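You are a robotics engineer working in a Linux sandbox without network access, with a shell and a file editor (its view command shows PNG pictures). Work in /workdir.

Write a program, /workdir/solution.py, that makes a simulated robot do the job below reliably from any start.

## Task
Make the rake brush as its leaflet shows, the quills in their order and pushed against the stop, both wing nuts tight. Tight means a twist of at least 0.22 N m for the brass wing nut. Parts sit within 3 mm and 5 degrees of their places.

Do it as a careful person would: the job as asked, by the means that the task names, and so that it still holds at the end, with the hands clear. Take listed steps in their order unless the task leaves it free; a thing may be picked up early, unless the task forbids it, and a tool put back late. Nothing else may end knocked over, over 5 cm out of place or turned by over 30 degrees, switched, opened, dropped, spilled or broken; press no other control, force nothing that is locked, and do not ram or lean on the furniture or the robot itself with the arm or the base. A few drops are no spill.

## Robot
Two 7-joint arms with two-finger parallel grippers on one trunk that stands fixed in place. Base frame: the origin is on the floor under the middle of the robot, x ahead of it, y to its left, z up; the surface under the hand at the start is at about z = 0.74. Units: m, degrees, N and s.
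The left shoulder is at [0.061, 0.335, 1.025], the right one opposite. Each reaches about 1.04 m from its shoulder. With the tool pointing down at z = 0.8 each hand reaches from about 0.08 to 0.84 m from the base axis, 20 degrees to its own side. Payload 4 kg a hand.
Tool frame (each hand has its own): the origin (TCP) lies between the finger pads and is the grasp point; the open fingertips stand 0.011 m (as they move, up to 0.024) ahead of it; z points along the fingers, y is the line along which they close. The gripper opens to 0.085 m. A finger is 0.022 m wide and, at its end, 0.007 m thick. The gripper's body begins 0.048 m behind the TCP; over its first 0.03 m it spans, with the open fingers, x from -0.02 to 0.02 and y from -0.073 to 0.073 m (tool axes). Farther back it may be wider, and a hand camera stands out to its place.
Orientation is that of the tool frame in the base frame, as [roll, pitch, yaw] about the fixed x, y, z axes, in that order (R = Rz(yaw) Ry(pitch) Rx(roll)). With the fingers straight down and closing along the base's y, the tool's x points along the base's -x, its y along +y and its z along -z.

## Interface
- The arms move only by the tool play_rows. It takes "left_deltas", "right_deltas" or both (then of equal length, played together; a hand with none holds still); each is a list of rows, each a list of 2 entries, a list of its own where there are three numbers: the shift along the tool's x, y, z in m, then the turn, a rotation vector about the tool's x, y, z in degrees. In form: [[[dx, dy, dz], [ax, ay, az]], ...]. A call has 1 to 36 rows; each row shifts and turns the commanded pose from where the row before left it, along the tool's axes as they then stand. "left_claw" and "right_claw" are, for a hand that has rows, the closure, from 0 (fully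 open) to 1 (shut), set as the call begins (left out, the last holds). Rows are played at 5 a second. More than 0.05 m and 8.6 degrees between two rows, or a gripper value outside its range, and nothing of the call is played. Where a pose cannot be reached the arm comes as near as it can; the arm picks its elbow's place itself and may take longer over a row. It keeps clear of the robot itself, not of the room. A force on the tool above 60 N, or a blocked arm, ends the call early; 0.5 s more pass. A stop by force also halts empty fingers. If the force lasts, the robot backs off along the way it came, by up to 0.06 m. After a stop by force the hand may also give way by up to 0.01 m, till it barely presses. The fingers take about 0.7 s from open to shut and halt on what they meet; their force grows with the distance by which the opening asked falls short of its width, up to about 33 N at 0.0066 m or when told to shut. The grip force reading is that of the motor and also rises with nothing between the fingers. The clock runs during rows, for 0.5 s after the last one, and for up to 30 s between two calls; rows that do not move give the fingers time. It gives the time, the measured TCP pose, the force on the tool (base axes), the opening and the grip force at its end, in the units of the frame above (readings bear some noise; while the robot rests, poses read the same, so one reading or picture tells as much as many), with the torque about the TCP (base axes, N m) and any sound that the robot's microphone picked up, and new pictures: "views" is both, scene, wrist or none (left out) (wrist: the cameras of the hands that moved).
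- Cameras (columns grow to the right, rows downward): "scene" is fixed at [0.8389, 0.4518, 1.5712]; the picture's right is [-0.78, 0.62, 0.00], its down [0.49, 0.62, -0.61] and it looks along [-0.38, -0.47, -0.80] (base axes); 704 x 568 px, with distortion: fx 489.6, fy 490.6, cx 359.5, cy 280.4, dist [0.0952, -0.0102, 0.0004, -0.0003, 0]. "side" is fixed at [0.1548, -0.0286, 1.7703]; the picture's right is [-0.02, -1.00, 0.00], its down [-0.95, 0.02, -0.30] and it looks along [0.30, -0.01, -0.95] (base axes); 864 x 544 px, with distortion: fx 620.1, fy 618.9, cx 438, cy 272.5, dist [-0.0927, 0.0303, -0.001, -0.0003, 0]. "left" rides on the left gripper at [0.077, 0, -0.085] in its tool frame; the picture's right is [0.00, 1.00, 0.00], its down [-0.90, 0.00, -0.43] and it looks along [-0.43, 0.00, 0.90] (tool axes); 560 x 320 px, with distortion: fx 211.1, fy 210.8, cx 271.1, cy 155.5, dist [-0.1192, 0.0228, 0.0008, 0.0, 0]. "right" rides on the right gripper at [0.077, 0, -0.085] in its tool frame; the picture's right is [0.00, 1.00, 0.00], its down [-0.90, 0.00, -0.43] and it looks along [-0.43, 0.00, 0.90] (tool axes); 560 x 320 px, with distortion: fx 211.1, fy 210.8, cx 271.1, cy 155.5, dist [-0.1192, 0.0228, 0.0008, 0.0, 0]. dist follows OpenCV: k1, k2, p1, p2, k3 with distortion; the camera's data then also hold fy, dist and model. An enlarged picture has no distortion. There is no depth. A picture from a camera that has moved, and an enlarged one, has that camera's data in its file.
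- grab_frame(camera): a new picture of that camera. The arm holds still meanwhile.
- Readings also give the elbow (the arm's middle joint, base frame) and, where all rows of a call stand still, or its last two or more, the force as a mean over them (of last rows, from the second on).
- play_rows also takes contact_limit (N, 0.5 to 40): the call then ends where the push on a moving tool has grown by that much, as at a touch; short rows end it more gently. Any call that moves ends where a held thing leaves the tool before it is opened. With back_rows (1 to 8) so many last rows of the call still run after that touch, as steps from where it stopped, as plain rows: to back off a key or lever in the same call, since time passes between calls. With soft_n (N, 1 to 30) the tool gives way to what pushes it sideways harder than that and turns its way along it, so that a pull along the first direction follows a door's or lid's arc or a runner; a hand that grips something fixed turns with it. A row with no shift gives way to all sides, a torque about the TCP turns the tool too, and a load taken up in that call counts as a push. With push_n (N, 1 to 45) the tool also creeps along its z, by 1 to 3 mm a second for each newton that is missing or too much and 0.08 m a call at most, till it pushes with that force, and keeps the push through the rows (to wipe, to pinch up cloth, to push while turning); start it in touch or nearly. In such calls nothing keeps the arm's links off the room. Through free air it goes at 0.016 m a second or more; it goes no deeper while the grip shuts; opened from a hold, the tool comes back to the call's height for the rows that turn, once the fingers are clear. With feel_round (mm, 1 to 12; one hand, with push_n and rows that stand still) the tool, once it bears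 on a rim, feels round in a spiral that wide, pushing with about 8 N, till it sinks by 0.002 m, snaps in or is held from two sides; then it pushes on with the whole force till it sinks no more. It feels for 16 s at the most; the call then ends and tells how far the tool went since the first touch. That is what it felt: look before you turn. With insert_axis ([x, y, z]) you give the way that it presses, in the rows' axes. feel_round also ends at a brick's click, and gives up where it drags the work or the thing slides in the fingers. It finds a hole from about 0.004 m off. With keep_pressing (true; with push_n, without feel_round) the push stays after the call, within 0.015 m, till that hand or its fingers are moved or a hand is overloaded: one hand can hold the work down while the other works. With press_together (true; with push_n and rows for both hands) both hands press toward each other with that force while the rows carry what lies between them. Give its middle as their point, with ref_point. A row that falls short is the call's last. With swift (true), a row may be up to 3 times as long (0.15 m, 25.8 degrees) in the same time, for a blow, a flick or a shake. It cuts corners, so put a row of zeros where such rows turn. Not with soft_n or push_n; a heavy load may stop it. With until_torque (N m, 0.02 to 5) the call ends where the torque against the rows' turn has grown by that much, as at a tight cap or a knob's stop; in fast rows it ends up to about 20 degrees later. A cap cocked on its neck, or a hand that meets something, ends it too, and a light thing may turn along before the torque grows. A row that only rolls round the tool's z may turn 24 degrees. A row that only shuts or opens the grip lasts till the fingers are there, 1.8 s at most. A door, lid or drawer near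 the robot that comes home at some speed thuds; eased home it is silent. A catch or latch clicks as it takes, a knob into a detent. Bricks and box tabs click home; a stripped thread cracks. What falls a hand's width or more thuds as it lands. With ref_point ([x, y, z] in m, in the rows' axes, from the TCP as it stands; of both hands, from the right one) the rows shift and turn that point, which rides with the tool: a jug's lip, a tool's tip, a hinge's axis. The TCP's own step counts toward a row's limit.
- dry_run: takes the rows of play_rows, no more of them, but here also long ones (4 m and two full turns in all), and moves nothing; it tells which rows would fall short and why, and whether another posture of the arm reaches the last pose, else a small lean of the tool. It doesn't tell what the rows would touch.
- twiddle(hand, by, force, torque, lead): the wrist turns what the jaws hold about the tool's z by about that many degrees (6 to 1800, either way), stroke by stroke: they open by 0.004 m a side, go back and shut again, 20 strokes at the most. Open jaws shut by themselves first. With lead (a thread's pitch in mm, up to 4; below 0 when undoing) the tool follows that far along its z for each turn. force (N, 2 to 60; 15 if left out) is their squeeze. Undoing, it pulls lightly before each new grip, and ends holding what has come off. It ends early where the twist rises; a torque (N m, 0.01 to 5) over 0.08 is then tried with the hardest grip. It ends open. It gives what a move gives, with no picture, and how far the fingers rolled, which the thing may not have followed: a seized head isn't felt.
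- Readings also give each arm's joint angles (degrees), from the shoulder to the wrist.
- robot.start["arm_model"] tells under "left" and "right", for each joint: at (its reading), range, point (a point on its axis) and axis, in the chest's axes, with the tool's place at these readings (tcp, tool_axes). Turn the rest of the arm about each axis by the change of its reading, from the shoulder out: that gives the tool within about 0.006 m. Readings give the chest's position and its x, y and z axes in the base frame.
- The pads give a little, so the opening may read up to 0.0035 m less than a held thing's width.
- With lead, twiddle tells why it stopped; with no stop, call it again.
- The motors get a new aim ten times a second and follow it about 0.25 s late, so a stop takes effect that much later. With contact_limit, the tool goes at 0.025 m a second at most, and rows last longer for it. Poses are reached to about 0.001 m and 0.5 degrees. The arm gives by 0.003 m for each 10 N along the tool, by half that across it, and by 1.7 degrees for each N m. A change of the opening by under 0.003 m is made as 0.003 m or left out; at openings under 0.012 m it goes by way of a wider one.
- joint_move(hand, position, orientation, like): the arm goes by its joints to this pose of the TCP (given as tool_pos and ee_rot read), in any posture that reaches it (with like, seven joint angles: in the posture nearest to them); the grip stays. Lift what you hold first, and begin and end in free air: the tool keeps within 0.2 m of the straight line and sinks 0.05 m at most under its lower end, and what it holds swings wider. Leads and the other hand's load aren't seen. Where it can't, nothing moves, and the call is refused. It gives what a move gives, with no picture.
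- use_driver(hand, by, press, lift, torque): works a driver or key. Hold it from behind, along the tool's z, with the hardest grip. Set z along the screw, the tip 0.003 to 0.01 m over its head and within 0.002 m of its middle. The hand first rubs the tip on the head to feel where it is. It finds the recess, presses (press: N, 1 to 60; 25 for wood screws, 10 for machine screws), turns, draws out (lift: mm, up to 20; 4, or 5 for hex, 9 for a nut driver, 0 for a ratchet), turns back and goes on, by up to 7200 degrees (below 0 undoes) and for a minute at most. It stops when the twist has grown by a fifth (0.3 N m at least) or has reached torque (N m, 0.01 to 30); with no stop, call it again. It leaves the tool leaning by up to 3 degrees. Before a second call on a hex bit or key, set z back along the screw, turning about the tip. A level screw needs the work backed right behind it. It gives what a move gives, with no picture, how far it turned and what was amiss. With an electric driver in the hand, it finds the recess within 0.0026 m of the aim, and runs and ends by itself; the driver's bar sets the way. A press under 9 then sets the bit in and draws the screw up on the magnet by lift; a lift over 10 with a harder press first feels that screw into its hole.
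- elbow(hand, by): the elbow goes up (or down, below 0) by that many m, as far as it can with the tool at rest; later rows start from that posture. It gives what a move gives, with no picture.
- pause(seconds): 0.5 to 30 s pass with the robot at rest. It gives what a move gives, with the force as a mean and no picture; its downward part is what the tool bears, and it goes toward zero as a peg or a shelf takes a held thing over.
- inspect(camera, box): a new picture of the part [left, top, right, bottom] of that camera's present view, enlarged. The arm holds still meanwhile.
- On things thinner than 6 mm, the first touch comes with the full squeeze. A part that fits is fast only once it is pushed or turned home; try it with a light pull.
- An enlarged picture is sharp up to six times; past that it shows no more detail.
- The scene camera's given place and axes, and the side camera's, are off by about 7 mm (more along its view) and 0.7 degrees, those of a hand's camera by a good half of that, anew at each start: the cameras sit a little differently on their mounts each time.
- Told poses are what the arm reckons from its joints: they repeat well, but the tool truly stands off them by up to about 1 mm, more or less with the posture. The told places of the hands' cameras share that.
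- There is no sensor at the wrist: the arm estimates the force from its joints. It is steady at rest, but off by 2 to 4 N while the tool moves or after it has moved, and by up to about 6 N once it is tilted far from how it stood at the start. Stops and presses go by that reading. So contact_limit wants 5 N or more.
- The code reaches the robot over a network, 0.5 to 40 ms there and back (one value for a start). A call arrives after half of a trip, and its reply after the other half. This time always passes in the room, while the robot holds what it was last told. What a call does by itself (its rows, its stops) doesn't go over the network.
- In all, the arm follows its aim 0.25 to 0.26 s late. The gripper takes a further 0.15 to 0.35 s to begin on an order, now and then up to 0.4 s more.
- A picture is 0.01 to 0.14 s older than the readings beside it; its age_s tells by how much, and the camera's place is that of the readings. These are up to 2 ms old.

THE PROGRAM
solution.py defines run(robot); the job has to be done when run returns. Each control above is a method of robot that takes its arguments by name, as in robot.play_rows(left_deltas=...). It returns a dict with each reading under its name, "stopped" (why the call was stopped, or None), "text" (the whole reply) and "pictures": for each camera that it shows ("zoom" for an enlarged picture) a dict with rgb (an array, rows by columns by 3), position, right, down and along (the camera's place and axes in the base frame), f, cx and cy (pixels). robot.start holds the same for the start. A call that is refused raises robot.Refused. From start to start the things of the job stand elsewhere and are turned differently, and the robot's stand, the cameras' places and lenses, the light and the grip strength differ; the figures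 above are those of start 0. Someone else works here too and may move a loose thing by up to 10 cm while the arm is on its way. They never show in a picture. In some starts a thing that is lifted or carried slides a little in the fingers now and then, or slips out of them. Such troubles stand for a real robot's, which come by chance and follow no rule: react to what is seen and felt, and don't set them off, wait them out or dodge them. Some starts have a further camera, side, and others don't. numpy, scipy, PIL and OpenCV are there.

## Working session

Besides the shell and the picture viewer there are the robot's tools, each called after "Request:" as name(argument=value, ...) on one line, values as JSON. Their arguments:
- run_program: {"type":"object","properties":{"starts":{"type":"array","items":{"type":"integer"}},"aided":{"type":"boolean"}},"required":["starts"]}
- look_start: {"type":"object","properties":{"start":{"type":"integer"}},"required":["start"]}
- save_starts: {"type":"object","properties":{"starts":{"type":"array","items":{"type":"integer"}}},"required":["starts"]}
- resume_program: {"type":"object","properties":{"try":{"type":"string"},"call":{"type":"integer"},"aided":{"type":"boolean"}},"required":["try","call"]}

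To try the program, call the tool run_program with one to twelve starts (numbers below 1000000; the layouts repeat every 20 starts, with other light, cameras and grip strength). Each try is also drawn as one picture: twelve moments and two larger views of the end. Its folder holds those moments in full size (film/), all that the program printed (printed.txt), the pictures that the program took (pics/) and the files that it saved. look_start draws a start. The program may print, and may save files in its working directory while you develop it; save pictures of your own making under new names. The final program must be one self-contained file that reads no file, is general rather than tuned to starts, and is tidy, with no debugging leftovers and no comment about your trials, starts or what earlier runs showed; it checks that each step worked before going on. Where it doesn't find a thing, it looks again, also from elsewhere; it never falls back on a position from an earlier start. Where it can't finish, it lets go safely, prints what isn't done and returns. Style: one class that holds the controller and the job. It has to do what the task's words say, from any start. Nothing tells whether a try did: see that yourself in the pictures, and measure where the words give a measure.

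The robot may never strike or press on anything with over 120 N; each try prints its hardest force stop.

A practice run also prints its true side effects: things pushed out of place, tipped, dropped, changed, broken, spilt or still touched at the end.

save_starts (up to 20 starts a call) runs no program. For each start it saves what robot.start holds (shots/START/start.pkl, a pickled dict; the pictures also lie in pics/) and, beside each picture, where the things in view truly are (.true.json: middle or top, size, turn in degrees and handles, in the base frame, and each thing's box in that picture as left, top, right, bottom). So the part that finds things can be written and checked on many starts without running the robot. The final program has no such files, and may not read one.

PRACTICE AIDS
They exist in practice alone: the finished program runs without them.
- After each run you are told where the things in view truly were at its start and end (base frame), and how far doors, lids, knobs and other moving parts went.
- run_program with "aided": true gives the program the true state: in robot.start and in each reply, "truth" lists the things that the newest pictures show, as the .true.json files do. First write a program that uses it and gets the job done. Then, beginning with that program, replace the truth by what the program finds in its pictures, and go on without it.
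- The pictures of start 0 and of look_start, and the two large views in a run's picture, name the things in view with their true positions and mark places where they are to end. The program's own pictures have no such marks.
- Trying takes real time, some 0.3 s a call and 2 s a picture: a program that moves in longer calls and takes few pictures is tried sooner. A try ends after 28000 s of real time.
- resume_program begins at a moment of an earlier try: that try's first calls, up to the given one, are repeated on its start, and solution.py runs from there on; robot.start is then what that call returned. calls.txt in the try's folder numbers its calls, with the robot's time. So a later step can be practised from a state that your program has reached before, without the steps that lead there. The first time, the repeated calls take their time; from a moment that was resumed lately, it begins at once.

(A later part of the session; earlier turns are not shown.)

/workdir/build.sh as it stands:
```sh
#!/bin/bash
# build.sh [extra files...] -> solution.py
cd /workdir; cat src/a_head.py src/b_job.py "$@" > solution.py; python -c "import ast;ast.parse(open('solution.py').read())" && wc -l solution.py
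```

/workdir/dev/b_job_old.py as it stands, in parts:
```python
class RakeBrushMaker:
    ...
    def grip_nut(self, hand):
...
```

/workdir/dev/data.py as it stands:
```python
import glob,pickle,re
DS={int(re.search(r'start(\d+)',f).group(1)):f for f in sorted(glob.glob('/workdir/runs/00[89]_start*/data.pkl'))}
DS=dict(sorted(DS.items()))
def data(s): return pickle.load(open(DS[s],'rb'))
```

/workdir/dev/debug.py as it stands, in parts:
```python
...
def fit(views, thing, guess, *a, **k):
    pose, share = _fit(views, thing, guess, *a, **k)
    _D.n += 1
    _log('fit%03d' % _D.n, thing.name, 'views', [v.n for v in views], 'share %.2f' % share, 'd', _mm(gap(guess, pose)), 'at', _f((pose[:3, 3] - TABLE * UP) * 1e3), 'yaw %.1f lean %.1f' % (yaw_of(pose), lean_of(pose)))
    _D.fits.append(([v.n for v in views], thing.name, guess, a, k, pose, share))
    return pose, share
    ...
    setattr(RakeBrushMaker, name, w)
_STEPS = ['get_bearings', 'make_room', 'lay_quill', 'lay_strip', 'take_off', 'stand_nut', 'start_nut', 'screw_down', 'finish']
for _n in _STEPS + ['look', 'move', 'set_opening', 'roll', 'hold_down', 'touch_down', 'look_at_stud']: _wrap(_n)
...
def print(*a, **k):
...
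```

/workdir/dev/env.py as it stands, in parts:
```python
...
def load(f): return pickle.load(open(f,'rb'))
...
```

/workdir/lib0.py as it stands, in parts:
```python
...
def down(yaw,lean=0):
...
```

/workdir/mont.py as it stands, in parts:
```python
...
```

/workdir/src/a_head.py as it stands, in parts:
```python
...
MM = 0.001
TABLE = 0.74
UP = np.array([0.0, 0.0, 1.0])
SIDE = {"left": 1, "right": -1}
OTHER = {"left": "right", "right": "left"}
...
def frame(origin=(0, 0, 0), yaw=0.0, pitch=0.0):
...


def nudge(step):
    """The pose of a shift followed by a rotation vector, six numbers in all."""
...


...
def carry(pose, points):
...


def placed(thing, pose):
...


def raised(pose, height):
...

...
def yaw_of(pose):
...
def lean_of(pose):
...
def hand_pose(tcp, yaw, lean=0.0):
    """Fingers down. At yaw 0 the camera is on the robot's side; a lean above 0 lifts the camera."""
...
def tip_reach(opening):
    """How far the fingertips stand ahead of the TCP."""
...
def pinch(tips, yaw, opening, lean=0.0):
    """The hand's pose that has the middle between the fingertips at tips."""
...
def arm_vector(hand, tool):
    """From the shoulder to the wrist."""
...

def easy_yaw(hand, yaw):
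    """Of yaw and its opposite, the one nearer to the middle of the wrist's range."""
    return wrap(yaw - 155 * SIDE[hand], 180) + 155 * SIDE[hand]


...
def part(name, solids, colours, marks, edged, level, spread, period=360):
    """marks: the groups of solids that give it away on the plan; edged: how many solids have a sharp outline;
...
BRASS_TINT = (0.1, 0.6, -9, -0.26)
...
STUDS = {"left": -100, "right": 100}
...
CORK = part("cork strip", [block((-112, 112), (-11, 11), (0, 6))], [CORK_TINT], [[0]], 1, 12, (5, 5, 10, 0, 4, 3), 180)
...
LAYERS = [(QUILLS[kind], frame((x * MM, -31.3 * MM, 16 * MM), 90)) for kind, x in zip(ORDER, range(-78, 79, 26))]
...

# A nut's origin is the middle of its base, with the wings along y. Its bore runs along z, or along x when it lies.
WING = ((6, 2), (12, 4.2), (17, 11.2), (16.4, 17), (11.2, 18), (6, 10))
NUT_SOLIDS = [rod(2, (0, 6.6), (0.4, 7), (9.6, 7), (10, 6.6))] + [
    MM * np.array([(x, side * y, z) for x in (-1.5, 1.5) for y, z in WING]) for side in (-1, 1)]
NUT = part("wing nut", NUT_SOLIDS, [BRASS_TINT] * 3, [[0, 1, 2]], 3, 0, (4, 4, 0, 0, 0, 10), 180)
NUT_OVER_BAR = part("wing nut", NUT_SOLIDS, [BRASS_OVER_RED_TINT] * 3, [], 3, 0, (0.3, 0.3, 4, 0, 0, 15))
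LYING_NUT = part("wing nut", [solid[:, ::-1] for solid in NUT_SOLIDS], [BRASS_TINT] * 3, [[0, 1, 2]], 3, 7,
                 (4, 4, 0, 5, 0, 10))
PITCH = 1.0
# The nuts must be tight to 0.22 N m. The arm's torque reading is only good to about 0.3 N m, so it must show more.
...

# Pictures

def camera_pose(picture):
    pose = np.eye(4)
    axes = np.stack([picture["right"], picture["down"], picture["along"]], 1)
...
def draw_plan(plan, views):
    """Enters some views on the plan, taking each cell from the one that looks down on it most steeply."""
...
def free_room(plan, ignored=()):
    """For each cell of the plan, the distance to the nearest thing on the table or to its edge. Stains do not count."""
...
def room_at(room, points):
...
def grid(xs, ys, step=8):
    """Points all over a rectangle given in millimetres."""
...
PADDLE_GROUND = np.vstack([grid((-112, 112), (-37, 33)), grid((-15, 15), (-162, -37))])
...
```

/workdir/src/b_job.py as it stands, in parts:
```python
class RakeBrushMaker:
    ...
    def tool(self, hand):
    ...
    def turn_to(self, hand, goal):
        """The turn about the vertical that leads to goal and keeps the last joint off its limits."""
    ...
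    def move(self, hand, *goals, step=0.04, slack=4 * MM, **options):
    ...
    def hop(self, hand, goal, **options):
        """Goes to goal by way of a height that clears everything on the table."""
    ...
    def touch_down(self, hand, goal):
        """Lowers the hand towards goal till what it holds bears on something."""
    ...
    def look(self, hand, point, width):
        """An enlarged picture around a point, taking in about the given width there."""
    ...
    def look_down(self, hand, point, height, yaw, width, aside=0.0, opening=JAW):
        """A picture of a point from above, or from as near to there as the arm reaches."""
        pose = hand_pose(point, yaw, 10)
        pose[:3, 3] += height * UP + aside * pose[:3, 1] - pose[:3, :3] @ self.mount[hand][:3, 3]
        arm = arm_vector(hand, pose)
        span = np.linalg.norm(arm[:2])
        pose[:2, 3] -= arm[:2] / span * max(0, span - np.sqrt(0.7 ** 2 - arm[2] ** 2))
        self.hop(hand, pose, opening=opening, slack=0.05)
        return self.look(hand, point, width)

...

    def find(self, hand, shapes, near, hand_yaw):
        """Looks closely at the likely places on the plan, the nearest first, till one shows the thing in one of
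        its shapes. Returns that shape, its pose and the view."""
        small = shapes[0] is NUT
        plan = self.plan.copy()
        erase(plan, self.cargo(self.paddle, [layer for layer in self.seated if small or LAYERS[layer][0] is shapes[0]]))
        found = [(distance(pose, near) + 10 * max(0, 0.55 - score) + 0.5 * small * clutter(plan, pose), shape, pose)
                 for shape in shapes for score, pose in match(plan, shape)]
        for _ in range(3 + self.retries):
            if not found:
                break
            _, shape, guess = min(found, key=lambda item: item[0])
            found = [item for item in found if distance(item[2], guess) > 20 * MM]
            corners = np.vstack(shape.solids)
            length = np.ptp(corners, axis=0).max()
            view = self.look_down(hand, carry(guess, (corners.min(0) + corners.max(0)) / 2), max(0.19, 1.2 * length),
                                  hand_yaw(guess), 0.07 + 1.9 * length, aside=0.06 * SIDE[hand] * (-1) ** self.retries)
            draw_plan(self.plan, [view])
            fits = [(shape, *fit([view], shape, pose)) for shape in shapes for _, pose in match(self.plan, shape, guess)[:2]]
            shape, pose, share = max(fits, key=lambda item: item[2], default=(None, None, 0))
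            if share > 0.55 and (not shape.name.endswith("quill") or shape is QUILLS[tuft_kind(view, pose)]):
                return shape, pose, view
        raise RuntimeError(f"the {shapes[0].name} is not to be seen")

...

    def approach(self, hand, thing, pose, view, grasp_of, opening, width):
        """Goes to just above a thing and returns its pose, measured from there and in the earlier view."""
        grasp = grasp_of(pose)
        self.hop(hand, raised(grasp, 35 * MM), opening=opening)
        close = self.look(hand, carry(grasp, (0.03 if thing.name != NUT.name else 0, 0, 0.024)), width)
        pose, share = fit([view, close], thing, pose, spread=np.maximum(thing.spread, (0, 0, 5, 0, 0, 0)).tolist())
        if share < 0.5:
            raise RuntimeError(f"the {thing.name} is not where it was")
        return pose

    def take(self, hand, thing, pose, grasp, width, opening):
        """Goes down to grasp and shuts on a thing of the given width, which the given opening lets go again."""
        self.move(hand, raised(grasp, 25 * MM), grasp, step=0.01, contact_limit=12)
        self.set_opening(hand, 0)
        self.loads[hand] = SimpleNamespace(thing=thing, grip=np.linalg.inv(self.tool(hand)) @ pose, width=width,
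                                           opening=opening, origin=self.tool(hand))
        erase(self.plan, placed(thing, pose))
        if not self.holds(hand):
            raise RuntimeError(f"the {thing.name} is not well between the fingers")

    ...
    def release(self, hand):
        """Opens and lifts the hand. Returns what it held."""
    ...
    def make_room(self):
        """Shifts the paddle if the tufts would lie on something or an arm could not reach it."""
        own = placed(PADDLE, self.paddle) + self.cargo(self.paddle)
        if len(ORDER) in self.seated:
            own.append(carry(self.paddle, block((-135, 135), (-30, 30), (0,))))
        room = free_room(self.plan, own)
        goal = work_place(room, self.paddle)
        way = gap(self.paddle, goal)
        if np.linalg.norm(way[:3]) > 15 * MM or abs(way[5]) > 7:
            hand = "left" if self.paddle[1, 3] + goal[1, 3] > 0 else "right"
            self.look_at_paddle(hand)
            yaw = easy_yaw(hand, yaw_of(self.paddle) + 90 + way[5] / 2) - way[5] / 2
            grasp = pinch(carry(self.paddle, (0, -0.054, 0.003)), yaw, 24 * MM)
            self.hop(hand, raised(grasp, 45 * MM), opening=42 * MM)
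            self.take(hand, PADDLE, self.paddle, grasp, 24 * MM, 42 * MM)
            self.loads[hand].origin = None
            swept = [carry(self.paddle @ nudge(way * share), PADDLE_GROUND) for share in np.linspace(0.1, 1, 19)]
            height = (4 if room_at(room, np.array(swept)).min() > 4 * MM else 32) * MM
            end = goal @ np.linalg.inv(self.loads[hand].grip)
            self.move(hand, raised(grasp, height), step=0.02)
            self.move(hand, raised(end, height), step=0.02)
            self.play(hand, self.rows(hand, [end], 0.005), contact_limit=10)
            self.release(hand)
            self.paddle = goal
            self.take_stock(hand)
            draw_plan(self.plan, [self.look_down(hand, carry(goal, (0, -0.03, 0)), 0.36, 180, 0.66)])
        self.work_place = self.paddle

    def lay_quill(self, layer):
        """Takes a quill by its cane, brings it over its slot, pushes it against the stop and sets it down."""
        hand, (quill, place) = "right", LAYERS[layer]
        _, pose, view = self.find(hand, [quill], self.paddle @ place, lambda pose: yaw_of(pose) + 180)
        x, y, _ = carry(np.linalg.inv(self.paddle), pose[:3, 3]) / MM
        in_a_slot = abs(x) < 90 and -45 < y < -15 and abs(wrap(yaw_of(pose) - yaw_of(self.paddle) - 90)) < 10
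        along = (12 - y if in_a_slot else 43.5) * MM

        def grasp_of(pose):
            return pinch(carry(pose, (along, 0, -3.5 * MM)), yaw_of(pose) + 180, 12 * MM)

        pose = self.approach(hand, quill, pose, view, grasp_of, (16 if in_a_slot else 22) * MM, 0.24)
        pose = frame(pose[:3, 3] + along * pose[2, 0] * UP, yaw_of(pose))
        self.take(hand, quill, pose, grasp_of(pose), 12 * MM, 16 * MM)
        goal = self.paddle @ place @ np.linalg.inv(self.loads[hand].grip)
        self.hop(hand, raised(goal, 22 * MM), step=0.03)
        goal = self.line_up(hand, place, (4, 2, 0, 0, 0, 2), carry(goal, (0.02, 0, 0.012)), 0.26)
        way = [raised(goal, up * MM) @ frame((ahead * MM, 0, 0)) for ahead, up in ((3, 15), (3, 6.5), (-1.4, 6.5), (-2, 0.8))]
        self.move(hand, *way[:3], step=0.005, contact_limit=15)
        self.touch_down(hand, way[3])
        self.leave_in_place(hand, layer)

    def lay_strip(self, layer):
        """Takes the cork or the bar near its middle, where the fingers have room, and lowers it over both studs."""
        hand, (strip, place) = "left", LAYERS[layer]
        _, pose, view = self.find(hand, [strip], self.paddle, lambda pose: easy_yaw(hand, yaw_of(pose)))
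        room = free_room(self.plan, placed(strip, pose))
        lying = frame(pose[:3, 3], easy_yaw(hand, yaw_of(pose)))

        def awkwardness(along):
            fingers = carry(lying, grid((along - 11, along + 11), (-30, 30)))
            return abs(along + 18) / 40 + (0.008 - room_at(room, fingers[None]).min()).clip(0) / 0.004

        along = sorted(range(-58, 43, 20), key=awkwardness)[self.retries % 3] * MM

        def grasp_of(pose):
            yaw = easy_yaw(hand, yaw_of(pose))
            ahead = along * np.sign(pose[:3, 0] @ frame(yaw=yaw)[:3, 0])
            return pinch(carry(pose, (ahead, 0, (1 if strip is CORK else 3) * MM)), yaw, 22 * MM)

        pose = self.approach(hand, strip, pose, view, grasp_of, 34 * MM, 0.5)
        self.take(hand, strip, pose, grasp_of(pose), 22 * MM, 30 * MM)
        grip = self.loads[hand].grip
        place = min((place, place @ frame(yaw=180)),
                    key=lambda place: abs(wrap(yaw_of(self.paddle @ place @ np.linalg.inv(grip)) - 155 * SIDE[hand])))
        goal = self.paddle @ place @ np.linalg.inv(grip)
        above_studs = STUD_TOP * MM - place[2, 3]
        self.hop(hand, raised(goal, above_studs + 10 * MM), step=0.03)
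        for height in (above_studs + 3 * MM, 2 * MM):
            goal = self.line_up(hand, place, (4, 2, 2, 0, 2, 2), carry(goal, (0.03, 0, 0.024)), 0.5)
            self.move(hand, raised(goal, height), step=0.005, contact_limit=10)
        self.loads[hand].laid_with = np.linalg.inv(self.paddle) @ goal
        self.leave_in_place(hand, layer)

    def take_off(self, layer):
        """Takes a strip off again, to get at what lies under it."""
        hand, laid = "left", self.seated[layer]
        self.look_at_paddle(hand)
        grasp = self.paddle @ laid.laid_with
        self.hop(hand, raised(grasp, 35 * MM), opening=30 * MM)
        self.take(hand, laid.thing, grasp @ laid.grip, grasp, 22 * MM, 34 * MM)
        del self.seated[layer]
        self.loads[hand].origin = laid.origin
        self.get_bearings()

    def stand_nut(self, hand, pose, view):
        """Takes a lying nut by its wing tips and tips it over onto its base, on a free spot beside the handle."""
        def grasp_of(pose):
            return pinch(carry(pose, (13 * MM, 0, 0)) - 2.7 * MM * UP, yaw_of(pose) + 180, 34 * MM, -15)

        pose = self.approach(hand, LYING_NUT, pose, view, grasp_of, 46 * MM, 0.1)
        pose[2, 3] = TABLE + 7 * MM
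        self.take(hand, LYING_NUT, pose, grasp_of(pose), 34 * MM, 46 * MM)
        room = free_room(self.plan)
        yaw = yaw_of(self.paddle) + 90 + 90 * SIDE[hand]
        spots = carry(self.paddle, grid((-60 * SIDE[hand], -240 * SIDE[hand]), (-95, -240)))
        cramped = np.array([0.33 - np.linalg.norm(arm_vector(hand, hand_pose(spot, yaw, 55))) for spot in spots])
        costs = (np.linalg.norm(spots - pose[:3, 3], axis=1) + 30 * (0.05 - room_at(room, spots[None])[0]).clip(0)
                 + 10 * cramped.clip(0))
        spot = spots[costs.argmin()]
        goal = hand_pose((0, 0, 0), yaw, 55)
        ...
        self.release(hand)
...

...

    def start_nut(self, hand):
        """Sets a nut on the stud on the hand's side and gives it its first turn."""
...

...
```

View /workdir/v/m.png

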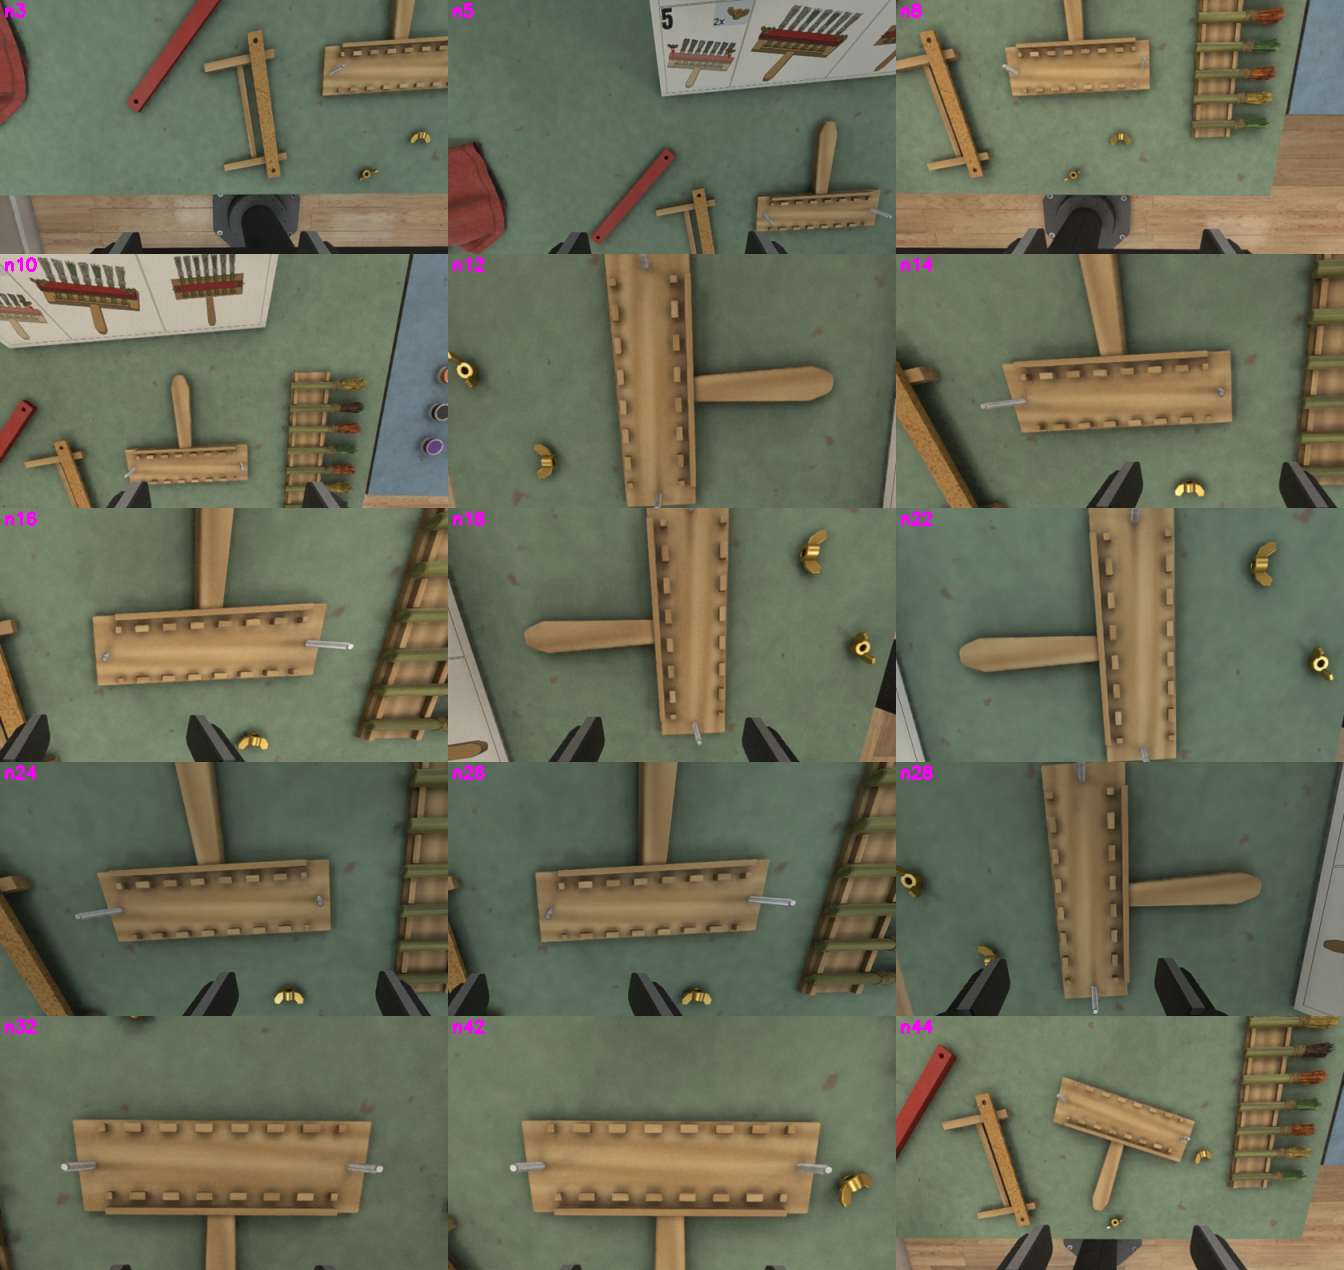

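```bash
cd /workdir && grep -n "PRINT" runs/023_start3/log.txt | head -2; grep -B12 -A40 "held thing" runs/023_start3/log.txt | grep -v "share 0.[0-3]" | head -64 | cut -c1-170
```

```text
54:[79] PRINT Setback: stopped in row 17 (right hand): the held thing left the tool; the commanded pose is now the measured one
213:[219] PRINT Setback: the right hand fell short of its aim
[67] move right miss 0.5 -0.1 0.1 0.4 0.1 0.0 F 1.1 -1.2 -0.5 j 14 47 -21 92 22 45 -45
[68] touch right miss 0.3 -0.1 -0.5 -0.2 0.1 0.0 F 0.6 -0.8 -2.3
[69] opening right 16.0 -> 15.5
[72] fit021 paddle views [72] share 0.99 d -0.8 0.2 0.0 0.0 0.0 0.4 at 500.6 -121.6 0.0 yaw -89.2 lean 0.0
[72] fit022 iris quill views [72] share 0.90 d 0.3 0.2 0.0 0.0 0.0 -0.5 at 469.2 -95.8 16.0 yaw 0.3 lean 0.0
[72] fit023 flax quill views [72] share 0.93 d 0.4 0.5 0.0 0.0 0.0 0.3 at 469.0 -69.5 16.0 yaw 1.1 lean 0.0
[72] fit024 pine quill views [72] share 0.92 d 0.4 0.9 0.0 0.0 0.0 -0.4 at 468.7 -43.1 16.0 yaw 0.3 lean 0.0
[72] == lay_quill 3
[74] fit025 coconut quill views [74] share 0.96 d -1.7 -0.5 -1.6 0.0 -0.0 -1.3 at 501.5 -324.3 10.4 yaw -93.3 lean 0.0
[76] fit026 coconut quill views [74, 76] share 0.88 d -0.3 1.2 1.8 -0.0 -1.7 -0.0 at 502.8 -324.1 12.2 yaw -93.3 lean 1.7
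[77] move right miss -0.2 -0.2 0.1 0.0 0.2 -0.1 F 1.1 0.3 -1.6 j -5 40 -0 107 1 33 -89
[78] opening right 0.0 -> 11.5
[79] STOP play_rows stopped in row 17 (right hand): the held thing left the tool; the commanded pose is now the measured one
[79] PRINT Setback: stopped in row 17 (right hand): the held thing left the tool; the commanded pose is now the measured one
[79] == get_bearings
[80] opening right 16.0 -> 16.0
[92] fit027 paddle views [90] share 1.00 d 4.0 0.4 -0.6 0.0 0.0 -1.4 at 502.6 -122.0 -0.6 yaw -89.4 lean 0.0
[92] fit028 paddle views [90] share 0.41 d 3.9 9.8 3.0 0.0 0.0 0.5 at 250.1 -535.8 3.0 yaw -179.5 lean 0.0
[92] fit030 paddle views [90] share 1.00 d 0.5 2.0 -0.5 0.0 0.0 -0.2 at 502.6 -122.0 -0.5 yaw -89.4 lean 0.0
[94] fit031 paddle views [94] share 1.00 d -0.1 -2.0 0.0 0.0 0.0 0.1 at 500.6 -121.9 0.0 yaw -89.2 lean 0.0
[94] fit032 iris quill views [94] share 0.95 d 0.2 0.3 0.0 0.0 0.0 0.2 at 469.1 -96.0 16.0 yaw 1.0 lean 0.0
[94] fit033 flax quill views [94] share 0.97 d 0.4 0.5 0.0 0.0 0.0 0.3 at 469.0 -69.8 16.0 yaw 1.1 lean 0.0
[94] fit034 pine quill views [94] share 0.93 d 0.4 0.7 0.0 0.0 0.0 -0.3 at 468.6 -43.6 16.0 yaw 0.4 lean 0.0
[94] == lay_quill 3
[96] fit035 coconut quill views [96] share 0.94 d -1.2 3.1 -4.1 -0.0 0.9 -0.8 at 626.3 42.4 7.9 yaw -64.8 lean -0.9
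[98] fit036 coconut quill views [96, 98] share 0.97 d -0.9 0.3 -1.6 0.0 -3.6 -1.0 at 626.2 43.3 6.3 yaw -65.8 lean 2.7
[99] move right miss 0.2 0.2 -0.2 -0.1 0.2 -0.0 F 0.9 0.0 -0.6 j 30 65 0 47 -0 68 -96
[100] opening right 0.0 -> 12.0
[102] fit037 coconut quill views [102] share 0.70 d -2.3 -1.3 0.0 -0.0 -0.0 0.3 at 467.1 -123.8 38.0 yaw 0.9 lean -0.0
[102] fit038 paddle views [102] share 0.92 d 0.2 -1.2 0.0 0.0 0.0 0.0 at 499.4 -122.1 0.0 yaw -89.2 lean 0.0
[103] move right miss 0.1 -1.1 -1.1 -0.1 0.1 -0.0 F 3.1 -0.9 -1.5 j 16 45 -14 94 15 43 -36
[104] touch right miss -0.3 0.6 0.1 -0.1 -0.1 -0.0 F 2.0 0.1 -1.2
[105] opening right 16.0 -> 15.5
[108] fit039 paddle views [108] share 0.99 d -0.0 -0.4 0.0 0.0 0.0 -0.2 at 498.9 -122.1 0.0 yaw -89.5 lean 0.0
[108] fit040 coconut quill views [108] share 0.93 d 0.4 -0.2 0.0 0.0 0.0 0.1 at 468.0 -122.6 16.0 yaw 0.6 lean 0.0
[108] fit041 iris quill views [108] share 0.89 d 0.2 0.8 0.0 0.0 0.0 -0.0 at 467.6 -95.6 16.0 yaw 0.5 lean 0.0
[108] fit042 flax quill views [108] share 0.91 d 0.2 0.7 0.0 0.0 0.0 0.2 at 467.4 -69.7 16.0 yaw 0.7 lean 0.0
[108] fit043 pine quill views [108] share 0.92 d 0.5 0.8 0.0 0.0 0.0 -0.3 at 467.4 -43.6 16.0 yaw 0.2 lean 0.0
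[108] == lay_quill 4
[110] fit044 iris quill views [110] share 0.97 d -0.0 -0.6 -3.0 0.0 0.1 -1.3 at 311.4 -312.0 9.0 yaw -93.3 lean -0.1
[112] fit045 iris quill views [110, 112] share 0.88 d -0.3 1.2 2.3 0.0 -1.4 0.0 at 312.7 -311.7 11.3 yaw -93.2 lean 1.4
[113] move right miss 0.2 -0.2 0.2 0.1 0.1 -0.0 F -0.5 -0.1 -0.9 j -2 29 4 142 -13 9 -74
[114] opening right 0.0 -> 11.5
[116] fit046 iris quill views [116] share 0.67 d -1.9 -0.7 0.0 -0.0 0.0 0.1 at 465.4 -149.5 38.2 yaw 0.9 lean 0.0
[116] fit047 paddle views [116] share 0.92 d 0.1 -1.2 0.0 0.0 0.0 -0.2 at 497.7 -122.2 0.0 yaw -89.7 lean 0.0
[117] move right miss 0.6 -0.8 0.4 0.0 0.1 -0.1 F 1.7 -0.5 -2.2 j 14 44 -13 97 13 40 -33
[118] touch right miss 0.2 -0.3 0.1 0.0 -0.0 -0.1 F 1.1 -0.8 -1.5
[119] opening right 16.0 -> 15.5
[122] fit048 paddle views [122] share 0.99 d 0.2 -0.0 0.0 0.0 0.0 -0.3 at 497.7 -122.4 0.0 yaw -90.0 lean 0.0
[122] fit049 iris quill views [122] share 0.93 d 0.3 -0.3 0.0 0.0 0.0 0.0 at 466.6 -148.7 16.0 yaw 0.0 lean 0.0
[122] fit050 coconut quill views [122] share 0.91 d 0.2 -0.1 0.0 0.0 0.0 -0.0 at 466.6 -122.6 16.0 yaw -0.0 lean 0.0
[122] fit051 iris quill views [122] share 0.91 d 0.1 0.8 0.0 0.0 0.0 -0.1 at 466.5 -95.6 16.0 yaw -0.1 lean 0.0
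[122] fit052 flax quill views [122] share 0.88 d 0.0 0.6 0.0 0.0 0.0 0.3 at 466.4 -69.9 16.0 yaw 0.3 lean 0.0
```

```bash
cd /workdir && cat dev/env.py | head -60; cat dev/rlib.py; head -30 runs/023_start3/calls.txt | cut -c1-150; python -c "
import pickle;d=pickle.load(open('shots/3/start.pkl','rb'));print(d['arm_model']['right'])" 2>&1 | cut -c1-1500
```

```text
exec(open('/workdir/src/a_head.py').read())
import pickle,sys,glob,os,json,time
sys.path.insert(0,'/workdir')
from mont import mont
exec(open('/workdir/dev/data.py').read())
np.set_printoptions(suppress=True,linewidth=200,precision=4)
def load(f): return pickle.load(open(f,'rb'))
def bgr(v): return np.ascontiguousarray(v.rgb[...,::-1])
def draw(v,thing,pose,k=1,im=None,col=(255,0,255)):
    im=cv2.resize(bgr(v),None,fx=k,fy=k,interpolation=cv2.INTER_CUBIC) if im is None else im
    for u in (project(v,carry(pose,outline(v,thing,pose)[0]))+.5)*k:
        if 0<=u[0]<im.shape[1]-1 and 0<=u[1]<im.shape[0]-1: im[int(u[1]):int(u[1])+2,int(u[0]):int(u[0])+2]=col
    return im
def planpic(plan):
    t=np.nan_to_num(plan); im=np.dstack([np.exp(t[...,1])*.8,np.ones(PLAN_SHAPE),np.exp(t[...,0])*.9]); im=(im/im.max(2,keepdims=True)*220).astype(np.uint8); im[np.isnan(plan[...,0])]=0
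    return np.ascontiguousarray(im[::-1,::-1])
def prep(s):
    V,T=data(s)
    for h in SIDE:
        tb=table_chroma(V['sv_%s1'%h].rgb)
        for v in V.values():
            if v.hand==h: v.tint=tint_of(v.rgb,tb)
    return V,T
def rview(run,n):
    d=load(f'/workdir/runs/{run}/view{n}.pkl'); v=SimpleNamespace(**d); v.tint=tint_of(v.rgb,v.hue); return v
def rviews(run): return {n:rview(run,n) for n in sorted(int(re.search(r'view(\d+)',f).group(1)) for f in glob.glob(f'/workdir/runs/{run}/view*.pkl'))}
def _tru(me,hand='left',names=('wing nut','clamp bar')):
    v=me.look(hand,carry(me.tool(hand),(0,0,0.025)),0.09)
    for t in v.truth or []:
        if any(n in t['name'] for n in names): _log('   truth',t['name'],t['centre'],t['yaw'],t['tilt'],t['foot_top_z'],{k:x for k,x in t.items() if k not in('box','name','centre','yaw','tilt','foot_top_z','size')})
def _save(me):
    _log('saved'); pickle.dump({q: v for q, v in me.__dict__.items() if q not in ('robot', 'readings')}, open('state%d.pkl' % _D.calls, 'wb'))
1 11.8 s joint_move
2 17.5 s play_rows
3 17.5 s inspect
4 20.1 s play_rows
5 20.1 s inspect
6 25.2 s joint_move
7 28.6 s play_rows
8 28.6 s inspect
9 31.1 s play_rows
10 31.1 s inspect
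11 36.8 s play_rows
12 36.8 s inspect
13 40.5 s play_rows
14 40.5 s inspect
15 42.6 s play_rows
16 42.6 s inspect
17 46.1 s play_rows
18 46.1 s inspect
19 47.3 s play_rows
20 58.4 s joint_move
21 62.5 s play_rows
22 62.5 s inspect
23 66.5 s play_rows
24 66.5 s inspect
25 68.6 s play_rows
26 68.6 s inspect
27 72.1 s play_rows
28 72.1 s inspect
29 77.7 s play_rows
30 89.2 s joint_move
{'at': [-0.07, 18.96, 37.89, 80.27, -11.52, 84.62, -142.46], 'range': [[-175.0, 175.0], [-126.0, 126.0], [-175.0, 175.0], [2.0, 145.0], [-175.0, 175.0], [-117.0, 117.0], [-175.0, 175.0]], 'point': [[0.06, -0.33, -0.1284], [0.06, -0.3354, 0.0], [0.1283, -0.3418, 0.199], [0.2004, -0.3369, 0.3967], [0.3687, -0.4582, 0.376], [0.4525, -0.5223, 0.3662], [0.4526, -0.5224, 0.1988]], 'axis': [[0.0, 0.0, 1.0], [0.0012, 1.0, 0.0], [-0.3248, 0.0004, -0.9458], [0.5818, 0.7885, -0.1995], [-0.7898, 0.6063, 0.0929], [0.6089, 0.7933, -0.0006], [-0.0004, 0.0011, 1.0]], 'slides': [False, False, False, False, False, False, False], 'tcp': [0.4527, -0.5225, 0.0567], 'tool_axes': [[-1.0, -0.0005, -0.0004], [-0.0005, 1.0, -0.0011], [0.0004, -0.0011, -1.0]]}
```

```bash
cd /workdir && sed -n '/^\[78\]/,/^\[81\]/p' runs/023_start3/text.txt | grep -v "^left\|chest\|elbow\|torque" | cut -c1-250; python - <<'P'
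import json,glob,numpy as np
for s in range(20):
    f=glob.glob(f'/workdir/shots/{s}/pics/*.true.json')
    T={}
    for g in f:
        d=json.load(open(g)); d=d if isinstance(d,list) else d.get('things',d)
        for t in d: T[(t['name'],tuple(np.round(t['centre'],3)))]=t
    out=[]
    for (n,c),t in T.items():
        dl,dr=np.hypot(c[0]-.061,c[1]-.335),np.hypot(c[0]-.061,c[1]+.335)
        if 'nut' in n and 'coco' not in n: out.append('nut(%.2f,%.2f) L%.2f R%.2f'%(c[0],c[1],dl,dr))
        if n.endswith('quill') and (dr<.3 or dr>.62): out.append('q(%.2f,%.2f) L%.2f R%.2f'%(c[0],c[1],dl,dr))
        if ('cork' in n or 'clamp' in n) and (dl<.35 or dl>.6): out.append('%s(%.2f,%.2f) L%.2f R%.2f'%(n[:4],c[0],c[1],dl,dr))
    print(s,*out)
P
```

```text
[78] play_rows {'right_deltas': 1, 'right_claw': 1.0} 
 clock: 165.2
right_tool_pos: [0.5007, -0.3673, 0.7743]
right_ee_rot: [179.9, 0.3, -93.2]
right_force: [1.6, -0.4, -2.6]
right_mean force: [1.37, -0.06, -2.39]
right_opening: 0.0115
right_grasp_force: 44.9
right_joint angles: [-5.9, 40.1, -0.9, 106.7, 0.6, 33.3, -88.5]
right joints allow a turn about the tool's z of: [140.0, -320.0]
[79] play_rows {'right_deltas': 17} 
 clock: 168.8
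right_tool_pos: [0.5129, -0.1211, 0.7997]
right_ee_rot: [179.9, 0.3, 0.9]
right_force: [1.6, 0.5, -1.4]
right_opening: 0.0
right_grasp_force: 36.3
right_joint angles: [10.5, 45.0, -23.1, 93.3, 22.3, 46.7, -42.1]
right joints allow a turn about the tool's z of: [200.0, -250.0]
heard: thud
stopped in row 17 (right hand): the held thing left the tool; the commanded pose is now the measured one
[80] play_rows {'right_deltas': 1, 'right_claw': 0.8117647058823529} 
 clock: 170.0
right_tool_pos: [0.5128, -0.1209, 0.7996]
right_ee_rot: [179.9, 0.3, 0.9]
right_force: [2.1, 0.2, -1.7]
right_mean force: [2.1, 0.24, -1.71]
right_opening: 0.016
right_grasp_force: 0.1
right_joint angles: [10.5, 45.0, -23.1, 93.3, 22.3, 46.7, -42.1]
right joints allow a turn about the tool's z of: [200.0, -250.0]
[81] play_rows {'right_deltas': 3} 
0 nut(0.34,0.05) L0.40 R0.48 nut(0.34,-0.02) L0.45 R0.42
1 q(0.34,-0.25) L0.65 R0.29 nut(0.39,0.14) L0.38 R0.58 nut(0.28,-0.13) L0.51 R0.30
2 nut(0.34,0.11) L0.36 R0.53 nut(0.55,-0.12) L0.67 R0.53
3 q(0.31,-0.38) L0.75 R0.25 q(0.35,-0.38) L0.77 R0.29 nut(0.29,-0.06) L0.45 R0.36 nut(0.29,-0.20) L0.58 R0.27
4 nut(0.35,0.13) L0.36 R0.55 nut(0.43,-0.14) L0.60 R0.41
5 nut(0.34,0.08) L0.38 R0.51 nut(0.33,-0.15) L0.55 R0.32
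6 nut(0.42,0.07) L0.44 R0.54 nut(0.43,0.00) L0.49 R0.50
7 q(0.36,-0.33) L0.73 R0.30 nut(0.34,0.04) L0.40 R0.47 nut(0.34,-0.06) L0.48 R0.40
8 q(0.31,-0.25) L0.63 R0.26 q(0.35,-0.25) L0.65 R0.30 nut(0.36,0.05) L0.41 R0.49 nut(0.30,0.03) L0.39 R0.44
9 q(0.74,-0.20) L0.87 R0.69 q(0.70,-0.21) L0.85 R0.65 cork(0.69,0.19) L0.64 R0.82 nut(0.45,0.17) L0.42 R0.63 nut(0.45,-0.02) L0.53 R0.49
10 q(0.75,-0.31) L0.94 R0.69 q(0.71,-0.31) L0.91 R0.65 cork(0.67,0.10) L0.65 R0.75 red (0.64,0.19) L0.60 R0.79 nut(0.46,0.11) L0.46 R0.60 nut(0.43,-0.08) L0.56 R0.45
11 nut(0.35,-0.09) L0.51 R0.38 nut(0.41,-0.17) L0.61 R0.39
12 q(0.35,-0.31) L0.71 R0.29 red (0.67,0.21) L0.62 R0.82 nut(0.35,-0.06) L0.49 R0.40 nut(0.40,-0.22) L0.65 R0.36
13 q(0.30,-0.26) L0.64 R0.25 q(0.34,-0.26) L0.66 R0.29 nut(0.32,0.06) L0.38 R0.47 nut(0.29,-0.13) L0.51 R0.31
14 nut(0.51,0.11) L0.50 R0.64 nut(0.50,-0.12) L0.63 R0.49
15 q(0.35,-0.33) L0.73 R0.29 nut(0.34,-0.01) L0.45 R0.43 nut(0.34,-0.22) L0.62 R0.31
16 nut(0.41,0.12) L0.41 R0.57 nut(0.45,-0.12) L0.60 R0.45
17 nut(0.38,-0.09) L0.53 R0.40 nut(0.35,-0.21) L0.62 R0.32
18 q(0.33,-0.30) L0.69 R0.27 nut(0.25,0.10) L0.30 R0.47 nut(0.26,-0.03) L0.41 R0.36
19 nut(0.34,0.04) L0.40 R0.47 nut(0.35,-0.06) L0.49 R0.40
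```

```bash
cd /workdir
python - <<'P'
import re
h=open('src/a_head.py').read()
h=h.replace('''def easy_yaw(hand, yaw):''','''def strain(hand, tool, margin=0.0):
    """How far a pose lies outside the arm's reach."""
    length = np.linalg.norm(arm_vector(hand, tool))
    return max(0, 0.248 + margin - length, length + margin - 0.72)


def easy_yaw(hand, yaw):''')
h=h.replace('''# A nut's origin is the middle of its base, with the wings along y. Its bore runs along z, or along x when it lies.
''','''# A nut's origin is the middle of its base, with the wings along y. It stands upright, lies on its hub with the bore
# along x, or is tilted further and rests on its wing tips.
''')
h=h.replace('''LYING_NUT = part("wing nut", [solid[:, ::-1] for solid in NUT_SOLIDS], [BRASS_TINT] * 3, [[0, 1, 2]], 3, 7,
                 (4, 4, 0, 5, 0, 10))
''','''LYING_NUT = part("lying wing nut", [solid[:, ::-1] for solid in NUT_SOLIDS], [BRASS_TINT] * 3, [[0, 1, 2]], 3, 7,
                 (4, 4, 0, 8, 0, 10))
TILTED_NUT = part("tilted wing nut", [carry(frame(pitch=33), solid) for solid in LYING_NUT.solids], [BRASS_TINT] * 3,
                  [[0, 1, 2]], 3, 11.1, (4, 4, 0, 0, 0, 10))
# For each: where the fingertips go (mm along x and above the table), and the hand's lean at taking and at setting down.
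NUT_GRASPS = {NUT.name: (0, 7, 0, 0), LYING_NUT.name: (13, 4.3, -15, 55), TILTED_NUT.name: (5, 4, -15, 10)}
''')
h=h.replace('''

# Pictures
''','''

def nut_grasp(hand, shape, pose):
    along, height, lean, _ = NUT_GRASPS[shape.name]
    yaw = easy_yaw(hand, yaw_of(pose)) if shape is NUT else yaw_of(pose) + 180
    return pinch((*carry(pose, (along * MM, 0, 0))[:2], TABLE + height * MM), yaw, 34 * MM, lean)


def quill_grasp(pose, along=43.5 * MM):
    return pinch(carry(pose, (along, 0, -3.5 * MM)), yaw_of(pose) + 180, 12 * MM)


def strip_grasp(hand, strip, pose, along=0.0):
    yaw = easy_yaw(hand, yaw_of(pose))
    ahead = along * np.sign(pose[:3, 0] @ frame(yaw=yaw)[:3, 0])
    return pinch(carry(pose, (ahead, 0, (1 if strip is CORK else 3) * MM)), yaw, 22 * MM)


# Pictures
''',1)
open('src/a_head.py','w').write(h)

b=open('src/b_job.py').read()
def rep(a,c,n=1):
    global b
    assert b.count(a)>=1,a
    b=b.replace(a,c,n)
rep('''        pose[:2, 3] -= arm[:2] / span * max(0, span - np.sqrt(0.7 ** 2 - arm[2] ** 2))
''','''        limits = np.sqrt((np.array([0.28, 0.7]) ** 2 - arm[2] ** 2).clip(0))
        pose[:2, 3] += arm[:2] / span * (np.clip(span, *limits) - span)
''')
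rep('''    def find(self, hand, shapes, near, hand_yaw):
        """Looks closely at the likely places on the plan, the nearest first, till one shows the thing in one of
        its shapes. Returns that shape, its pose and the view."""''','''    def hands_from(self, hand):
        """Both hands in the order of choice: the given one first, unless that has failed twice."""
        return (hand, OTHER[hand])[::(-1) ** (self.retries // 2)]

    def find(self, hands, shapes, near, grasp_of):
        """Looks closely at the likely places on the plan, the nearest first, till one shows the thing in one of its
        shapes. Returns that shape, its pose and the view, which is from the first of the hands that reaches it."""''')
rep('''            view = self.look_down(hand, carry(guess, (corners.min(0) + corners.max(0)) / 2), max(0.19, 1.2 * length),
                                  hand_yaw(guess), 0.07 + 1.9 * length, aside=0.06 * SIDE[hand] * (-1) ** self.retries)''',
'''            hand = min(hands, key=lambda hand: strain(hand, grasp_of(hand, shape, guess), 0.025 * small))
            view = self.look_down(hand, carry(guess, (corners.min(0) + corners.max(0)) / 2), max(0.19, 1.2 * length),
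                                  yaw_of(grasp_of(hand, shape, guess)), 0.07 + 1.9 * length,
                                  aside=0.06 * SIDE[hand] * (-1) ** self.retries)''')
rep('''    def approach(self, hand, thing, pose, view, grasp_of, opening, width):
        """Goes to just above a thing and returns its pose, measured from there and in the earlier view."""
        grasp = grasp_of(pose)
        self.hop(hand, raised(grasp, 35 * MM), opening=opening)
        close = self.look(hand, carry(grasp, (0.03 if thing.name != NUT.name else 0, 0, 0.024)), width)''',
'''    def approach(self, thing, pose, view, grasp, opening, width):
        """Goes to just above grasp and returns the thing's pose, measured from there and in the earlier view."""
        self.hop(view.hand, raised(grasp, 35 * MM), opening=opening)
        close = self.look(view.hand, carry(grasp, (0 if thing.name in NUT_GRASPS else 0.03, 0, 0.024)), width)''')
rep('''        self.loads[hand] = SimpleNamespace(thing=thing, grip=np.linalg.inv(self.tool(hand)) @ pose, width=width,
                                           opening=opening, origin=self.tool(hand))''','''        self.loads[hand] = SimpleNamespace(thing=thing, hand=hand, grip=np.linalg.inv(self.tool(hand)) @ pose, width=width,
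                                           opening=opening, origin=self.tool(hand))''')
rep('''            swept = [carry(self.paddle @ nudge(way * share), PADDLE_GROUND) for share in np.linspace(0.1, 1, 19)]
            height = (4 if room_at(room, np.array(swept)).min() > 4 * MM else 32) * MM
            end = goal @ np.linalg.inv(self.loads[hand].grip)
''','''            grip = self.loads[hand].grip
            end = goal @ np.linalg.inv(grip)
            shift, turn = (end - grasp)[:3, 3], self.turn_to(hand, end)
            swept = [carry(hand_pose(grasp[:3, 3] + share * shift, yaw + share * turn) @ grip, PADDLE_GROUND)
                     for share in np.linspace(0.1, 1, 37)]
            height = (4 if room_at(room, np.array(swept)).min() > 6 * MM else 32) * MM
''')
rep('''        hand, (quill, place) = "right", LAYERS[layer]
        _, pose, view = self.find(hand, [quill], self.paddle @ place, lambda pose: yaw_of(pose) + 180)
''','''        quill, place = LAYERS[layer]
        _, pose, view = self.find(self.hands_from("right"), [quill], self.paddle @ place,
                                  lambda hand, shape, pose: quill_grasp(pose))
        hand = view.hand
''')
rep('''
        def grasp_of(pose):
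            return pinch(carry(pose, (along, 0, -3.5 * MM)), yaw_of(pose) + 180, 12 * MM)

        pose = self.approach(hand, quill, pose, view, grasp_of, (16 if in_a_slot else 22) * MM, 0.24)
        pose = frame(pose[:3, 3] + along * pose[2, 0] * UP, yaw_of(pose))
        self.take(hand, quill, pose, grasp_of(pose), 12 * MM, 16 * MM)''','''        pose = self.approach(quill, pose, view, quill_grasp(pose, along), (16 if in_a_slot else 22) * MM, 0.24)
        pose = frame(pose[:3, 3] + along * pose[2, 0] * UP, yaw_of(pose))
        self.take(hand, quill, pose, quill_grasp(pose, along), 12 * MM, 16 * MM)''')
rep('''        hand, (strip, place) = "left", LAYERS[layer]
        _, pose, view = self.find(hand, [strip], self.paddle, lambda pose: easy_yaw(hand, yaw_of(pose)))
''','''        strip, place = LAYERS[layer]
        _, pose, view = self.find(self.hands_from("left"), [strip], self.paddle, strip_grasp)
        hand = view.hand
''')
rep('''
        def grasp_of(pose):
            yaw = easy_yaw(hand, yaw_of(pose))
            ahead = along * np.sign(pose[:3, 0] @ frame(yaw=yaw)[:3, 0])
            return pinch(carry(pose, (ahead, 0, (1 if strip is CORK else 3) * MM)), yaw, 22 * MM)

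        pose = self.approach(hand, strip, pose, view, grasp_of, 34 * MM, 0.5)
        self.take(hand, strip, pose, grasp_of(pose), 22 * MM, 30 * MM)''','''        pose = self.approach(strip, pose, view, strip_grasp(hand, strip, pose, along), 34 * MM, 0.5)
        self.take(hand, strip, pose, strip_grasp(hand, strip, pose, along), 22 * MM, 30 * MM)''')
rep('''        hand, laid = "left", self.seated[layer]
''','''        laid = self.seated[layer]
        hand = laid.hand
''')
i=b.index('    def stand_nut('); j=b.index('    def start_nut(')
b=b[:i]+'''    def grip_nut(self, shape, pose, view):
        """Takes a nut by its wing tips with the hand that has seen it."""
        pose = self.approach(shape, pose, view, nut_grasp(view.hand, shape, pose), 46 * MM, 0.1)
        pose[2, 3] = TABLE + shape.level
        self.take(view.hand, shape, pose, nut_grasp(view.hand, shape, pose), 34 * MM, 46 * MM)

    def level_nut(self, pose, view):
        """Brings the wings of a lying nut level by lowering a fingertip onto each."""
        def press(pose):
            return pinch((*carry(pose, (10 * MM, 0, 0))[:2], TABLE + 8.8 * MM), easy_yaw(view.hand, yaw_of(pose)), 22 * MM)

        pose = self.approach(LYING_NUT, pose, view, press(pose), 22 * MM, 0.1)
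        self.move(view.hand, raised(press(pose), 10 * MM), step=0.01)
        self.touch_down(view.hand, press(pose))
        self.move(view.hand, press(pose), raised(press(pose), 6 * MM), step=0.003)
        return pose

    def stand_nut(self, shape, pose, view):
        """Carries a nut to a free spot beside the handle that both hands reach, and tips it up there if it lies."""
        hand, lean = view.hand, NUT_GRASPS[shape.name][3]
        self.grip_nut(shape, pose, view)
        room = free_room(self.plan)
        yaw = yaw_of(self.paddle) + 90 + 90 * SIDE[hand]
        spots = carry(self.paddle, grid((-60 * SIDE[hand], -240 * SIDE[hand]), (-95, -240)))
        strains = [strain(hand, hand_pose(spot, yaw, lean), 0.08) + sum(strain(each, hand_pose(spot, 0), 0.06) for each in SIDE)
                   for spot in spots]
        costs = (np.linalg.norm(spots - pose[:3, 3], axis=1) + 30 * (0.05 - room_at(room, spots[None])[0]).clip(0)
                 + 10 * np.array(strains))
        spot = spots[costs.argmin()]
        goal = hand_pose((0, 0, 0), yaw, lean)
        nut = goal @ self.loads[hand].grip
        lowest = min(placed(shape, nut)[0][:, 2].min(), carry(goal, (-11 * MM, 0, tip_reach(34 * MM)))[2])
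        goal[:3, 3] = spot - nut[:3, 3] + (1 * MM + nut[2, 3] - lowest) * UP
        self.hop(hand, hand_pose(spot + 0.08 * UP, yaw), step=0.03)
        self.move(hand, raised(goal, 30 * MM), step=0.03)
        self.move(hand, goal, step=0.005, contact_limit=12)
        self.release(hand)
        draw_plan(self.plan, [self.look_down(hand, spot, 0.19, yaw, 0.3)])
        return frame(spot)

    def take_nut(self, hand):
        """Takes a nut upright, first standing it up within the hand's reach if need be."""
        hands, near = self.hands_from(hand), self.paddle @ frame((STUDS[hand] * MM, -0.15, 0))
        for _ in range(5):
            shape, pose, view = self.find(hands, [NUT, LYING_NUT, TILTED_NUT], near, nut_grasp)
            if shape is NUT and view.hand == hand:
                self.grip_nut(shape, pose, view)
                self.loads[hand].thing = NUT_OVER_BAR
                return
            if abs(pose[2, 1]) > 0.1:
                near = self.level_nut(pose, view)
            else:
                hands, near = (hand, OTHER[hand]), self.stand_nut(shape, pose, view)
        raise RuntimeError("the wing nut does not stay upright")

'''+b[j:]
open('src/b_job.py','w').write(b)
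d=open('dev/debug.py').read()
d=d.replace("'stand_nut', 'start_nut'","'level_nut', 'stand_nut', 'start_nut'").replace("'yaw %.1f lean %.1f' % (yaw_of(pose), lean_of(pose))","'yaw %.1f lean %.1f roll %.1f' % (yaw_of(pose), lean_of(pose), np.degrees(np.arcsin(pose[2, 1])))")
open('dev/debug.py','w').write(d)
P
./build.sh dev/debug.py; awk 'length>125' src/*.py | cut -c1-60 | head -20
python - <<'P'
import pickle
for s in range(20):
    d=pickle.load(open(f'/workdir/shots/{s}/start.pkl','rb')); print(s,d['left_tool_pos'],d['right_tool_pos'],'side' in d['pictures'], end=' | ')
P
ls shots; grep -o '"[a-z_]*":' shots/3/pics/*scene*.true.json | sort | uniq -c
```

```text
1187 solution.py
        way = [raised(goal, up * MM) @ frame((ahead * MM, 0,
        strains = [strain(hand, hand_pose(spot, yaw, lean), 
        on_bar = self.paddle @ frame((-0.45 * STUDS[hand] * 
0 [0.4437, 0.1198, 1.0805] [0.4898, -0.2358, 1.0297] True | 1 [0.536, 0.0881, 1.002] [0.4314, -0.3301, 1.0718] True | 2 [0.5035, 0.2064, 0.9799] [0.4268, -0.1721, 1.0636] True | 3 [0.3762, -0.0196, 1.0256] [0.453, -0.5224, 1.0815] True | 4 [0.5211, 0.1564, 1.034] [0.4651, -0.2824, 1.0526] True | 5 [0.5288, 0.1257, 0.9826] [0.471, -0.2713, 1.0263] True | 6 [0.5054, 0.2001, 1.026] [0.4745, -0.2648, 1.0662] True | 7 [0.4558, 0.0603, 1.0245] [0.5145, -0.2798, 0.9812] True | 8 [0.5111, 0.1849, 0.9784] [0.5027, -0.2065, 1.0237] True | 9 [0.434, 0.1516, 1.0839] [0.5045, -0.2019, 1.0519] True | 10 [0.4475, 0.1036, 1.0744] [0.5116, -0.3625, 0.9781] True | 11 [0.4553, 0.0646, 1.0703] [0.5059, -0.4485, 1.0172] True | 12 [0.535, 0.0948, 1.015] [0.5222, -0.4376, 1.0364] True | 13 [0.5328, 0.1036, 0.9836] [0.4947, -0.2235, 1.0441] True | 14 [0.4394, 0.1348, 1.0702] [0.5052, -0.2019, 0.9825] True | 15 [0.5378, 0.0775, 1.0047] [0.4451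, -0.3121, 1.0395] True | 16 [0.5073, 0.1944, 1.0128] [0.4885, -0.238, 0.9963] True | 17 [0.3762, 0.0122, 1.0178] [0.4507, -0.3037, 1.0626] True | 18 [0.4563, 0.0542, 0.9845] [0.4464, -0.3098, 1.0518] True | 19 [0.5255, 0.1405, 0.987] [0.4869, -0.2418, 1.0191] True | 0
1
10
11
12
13
14
15
16
17
18
19
2
3
4
5
6
7
8
9
     14 "box":
     16 "centre":
     16 "foot_top_z":
     16 "name":
     16 "size":
      1 "things":
     16 "tilt":
      1 "time_s":
     16 "yaw":
```

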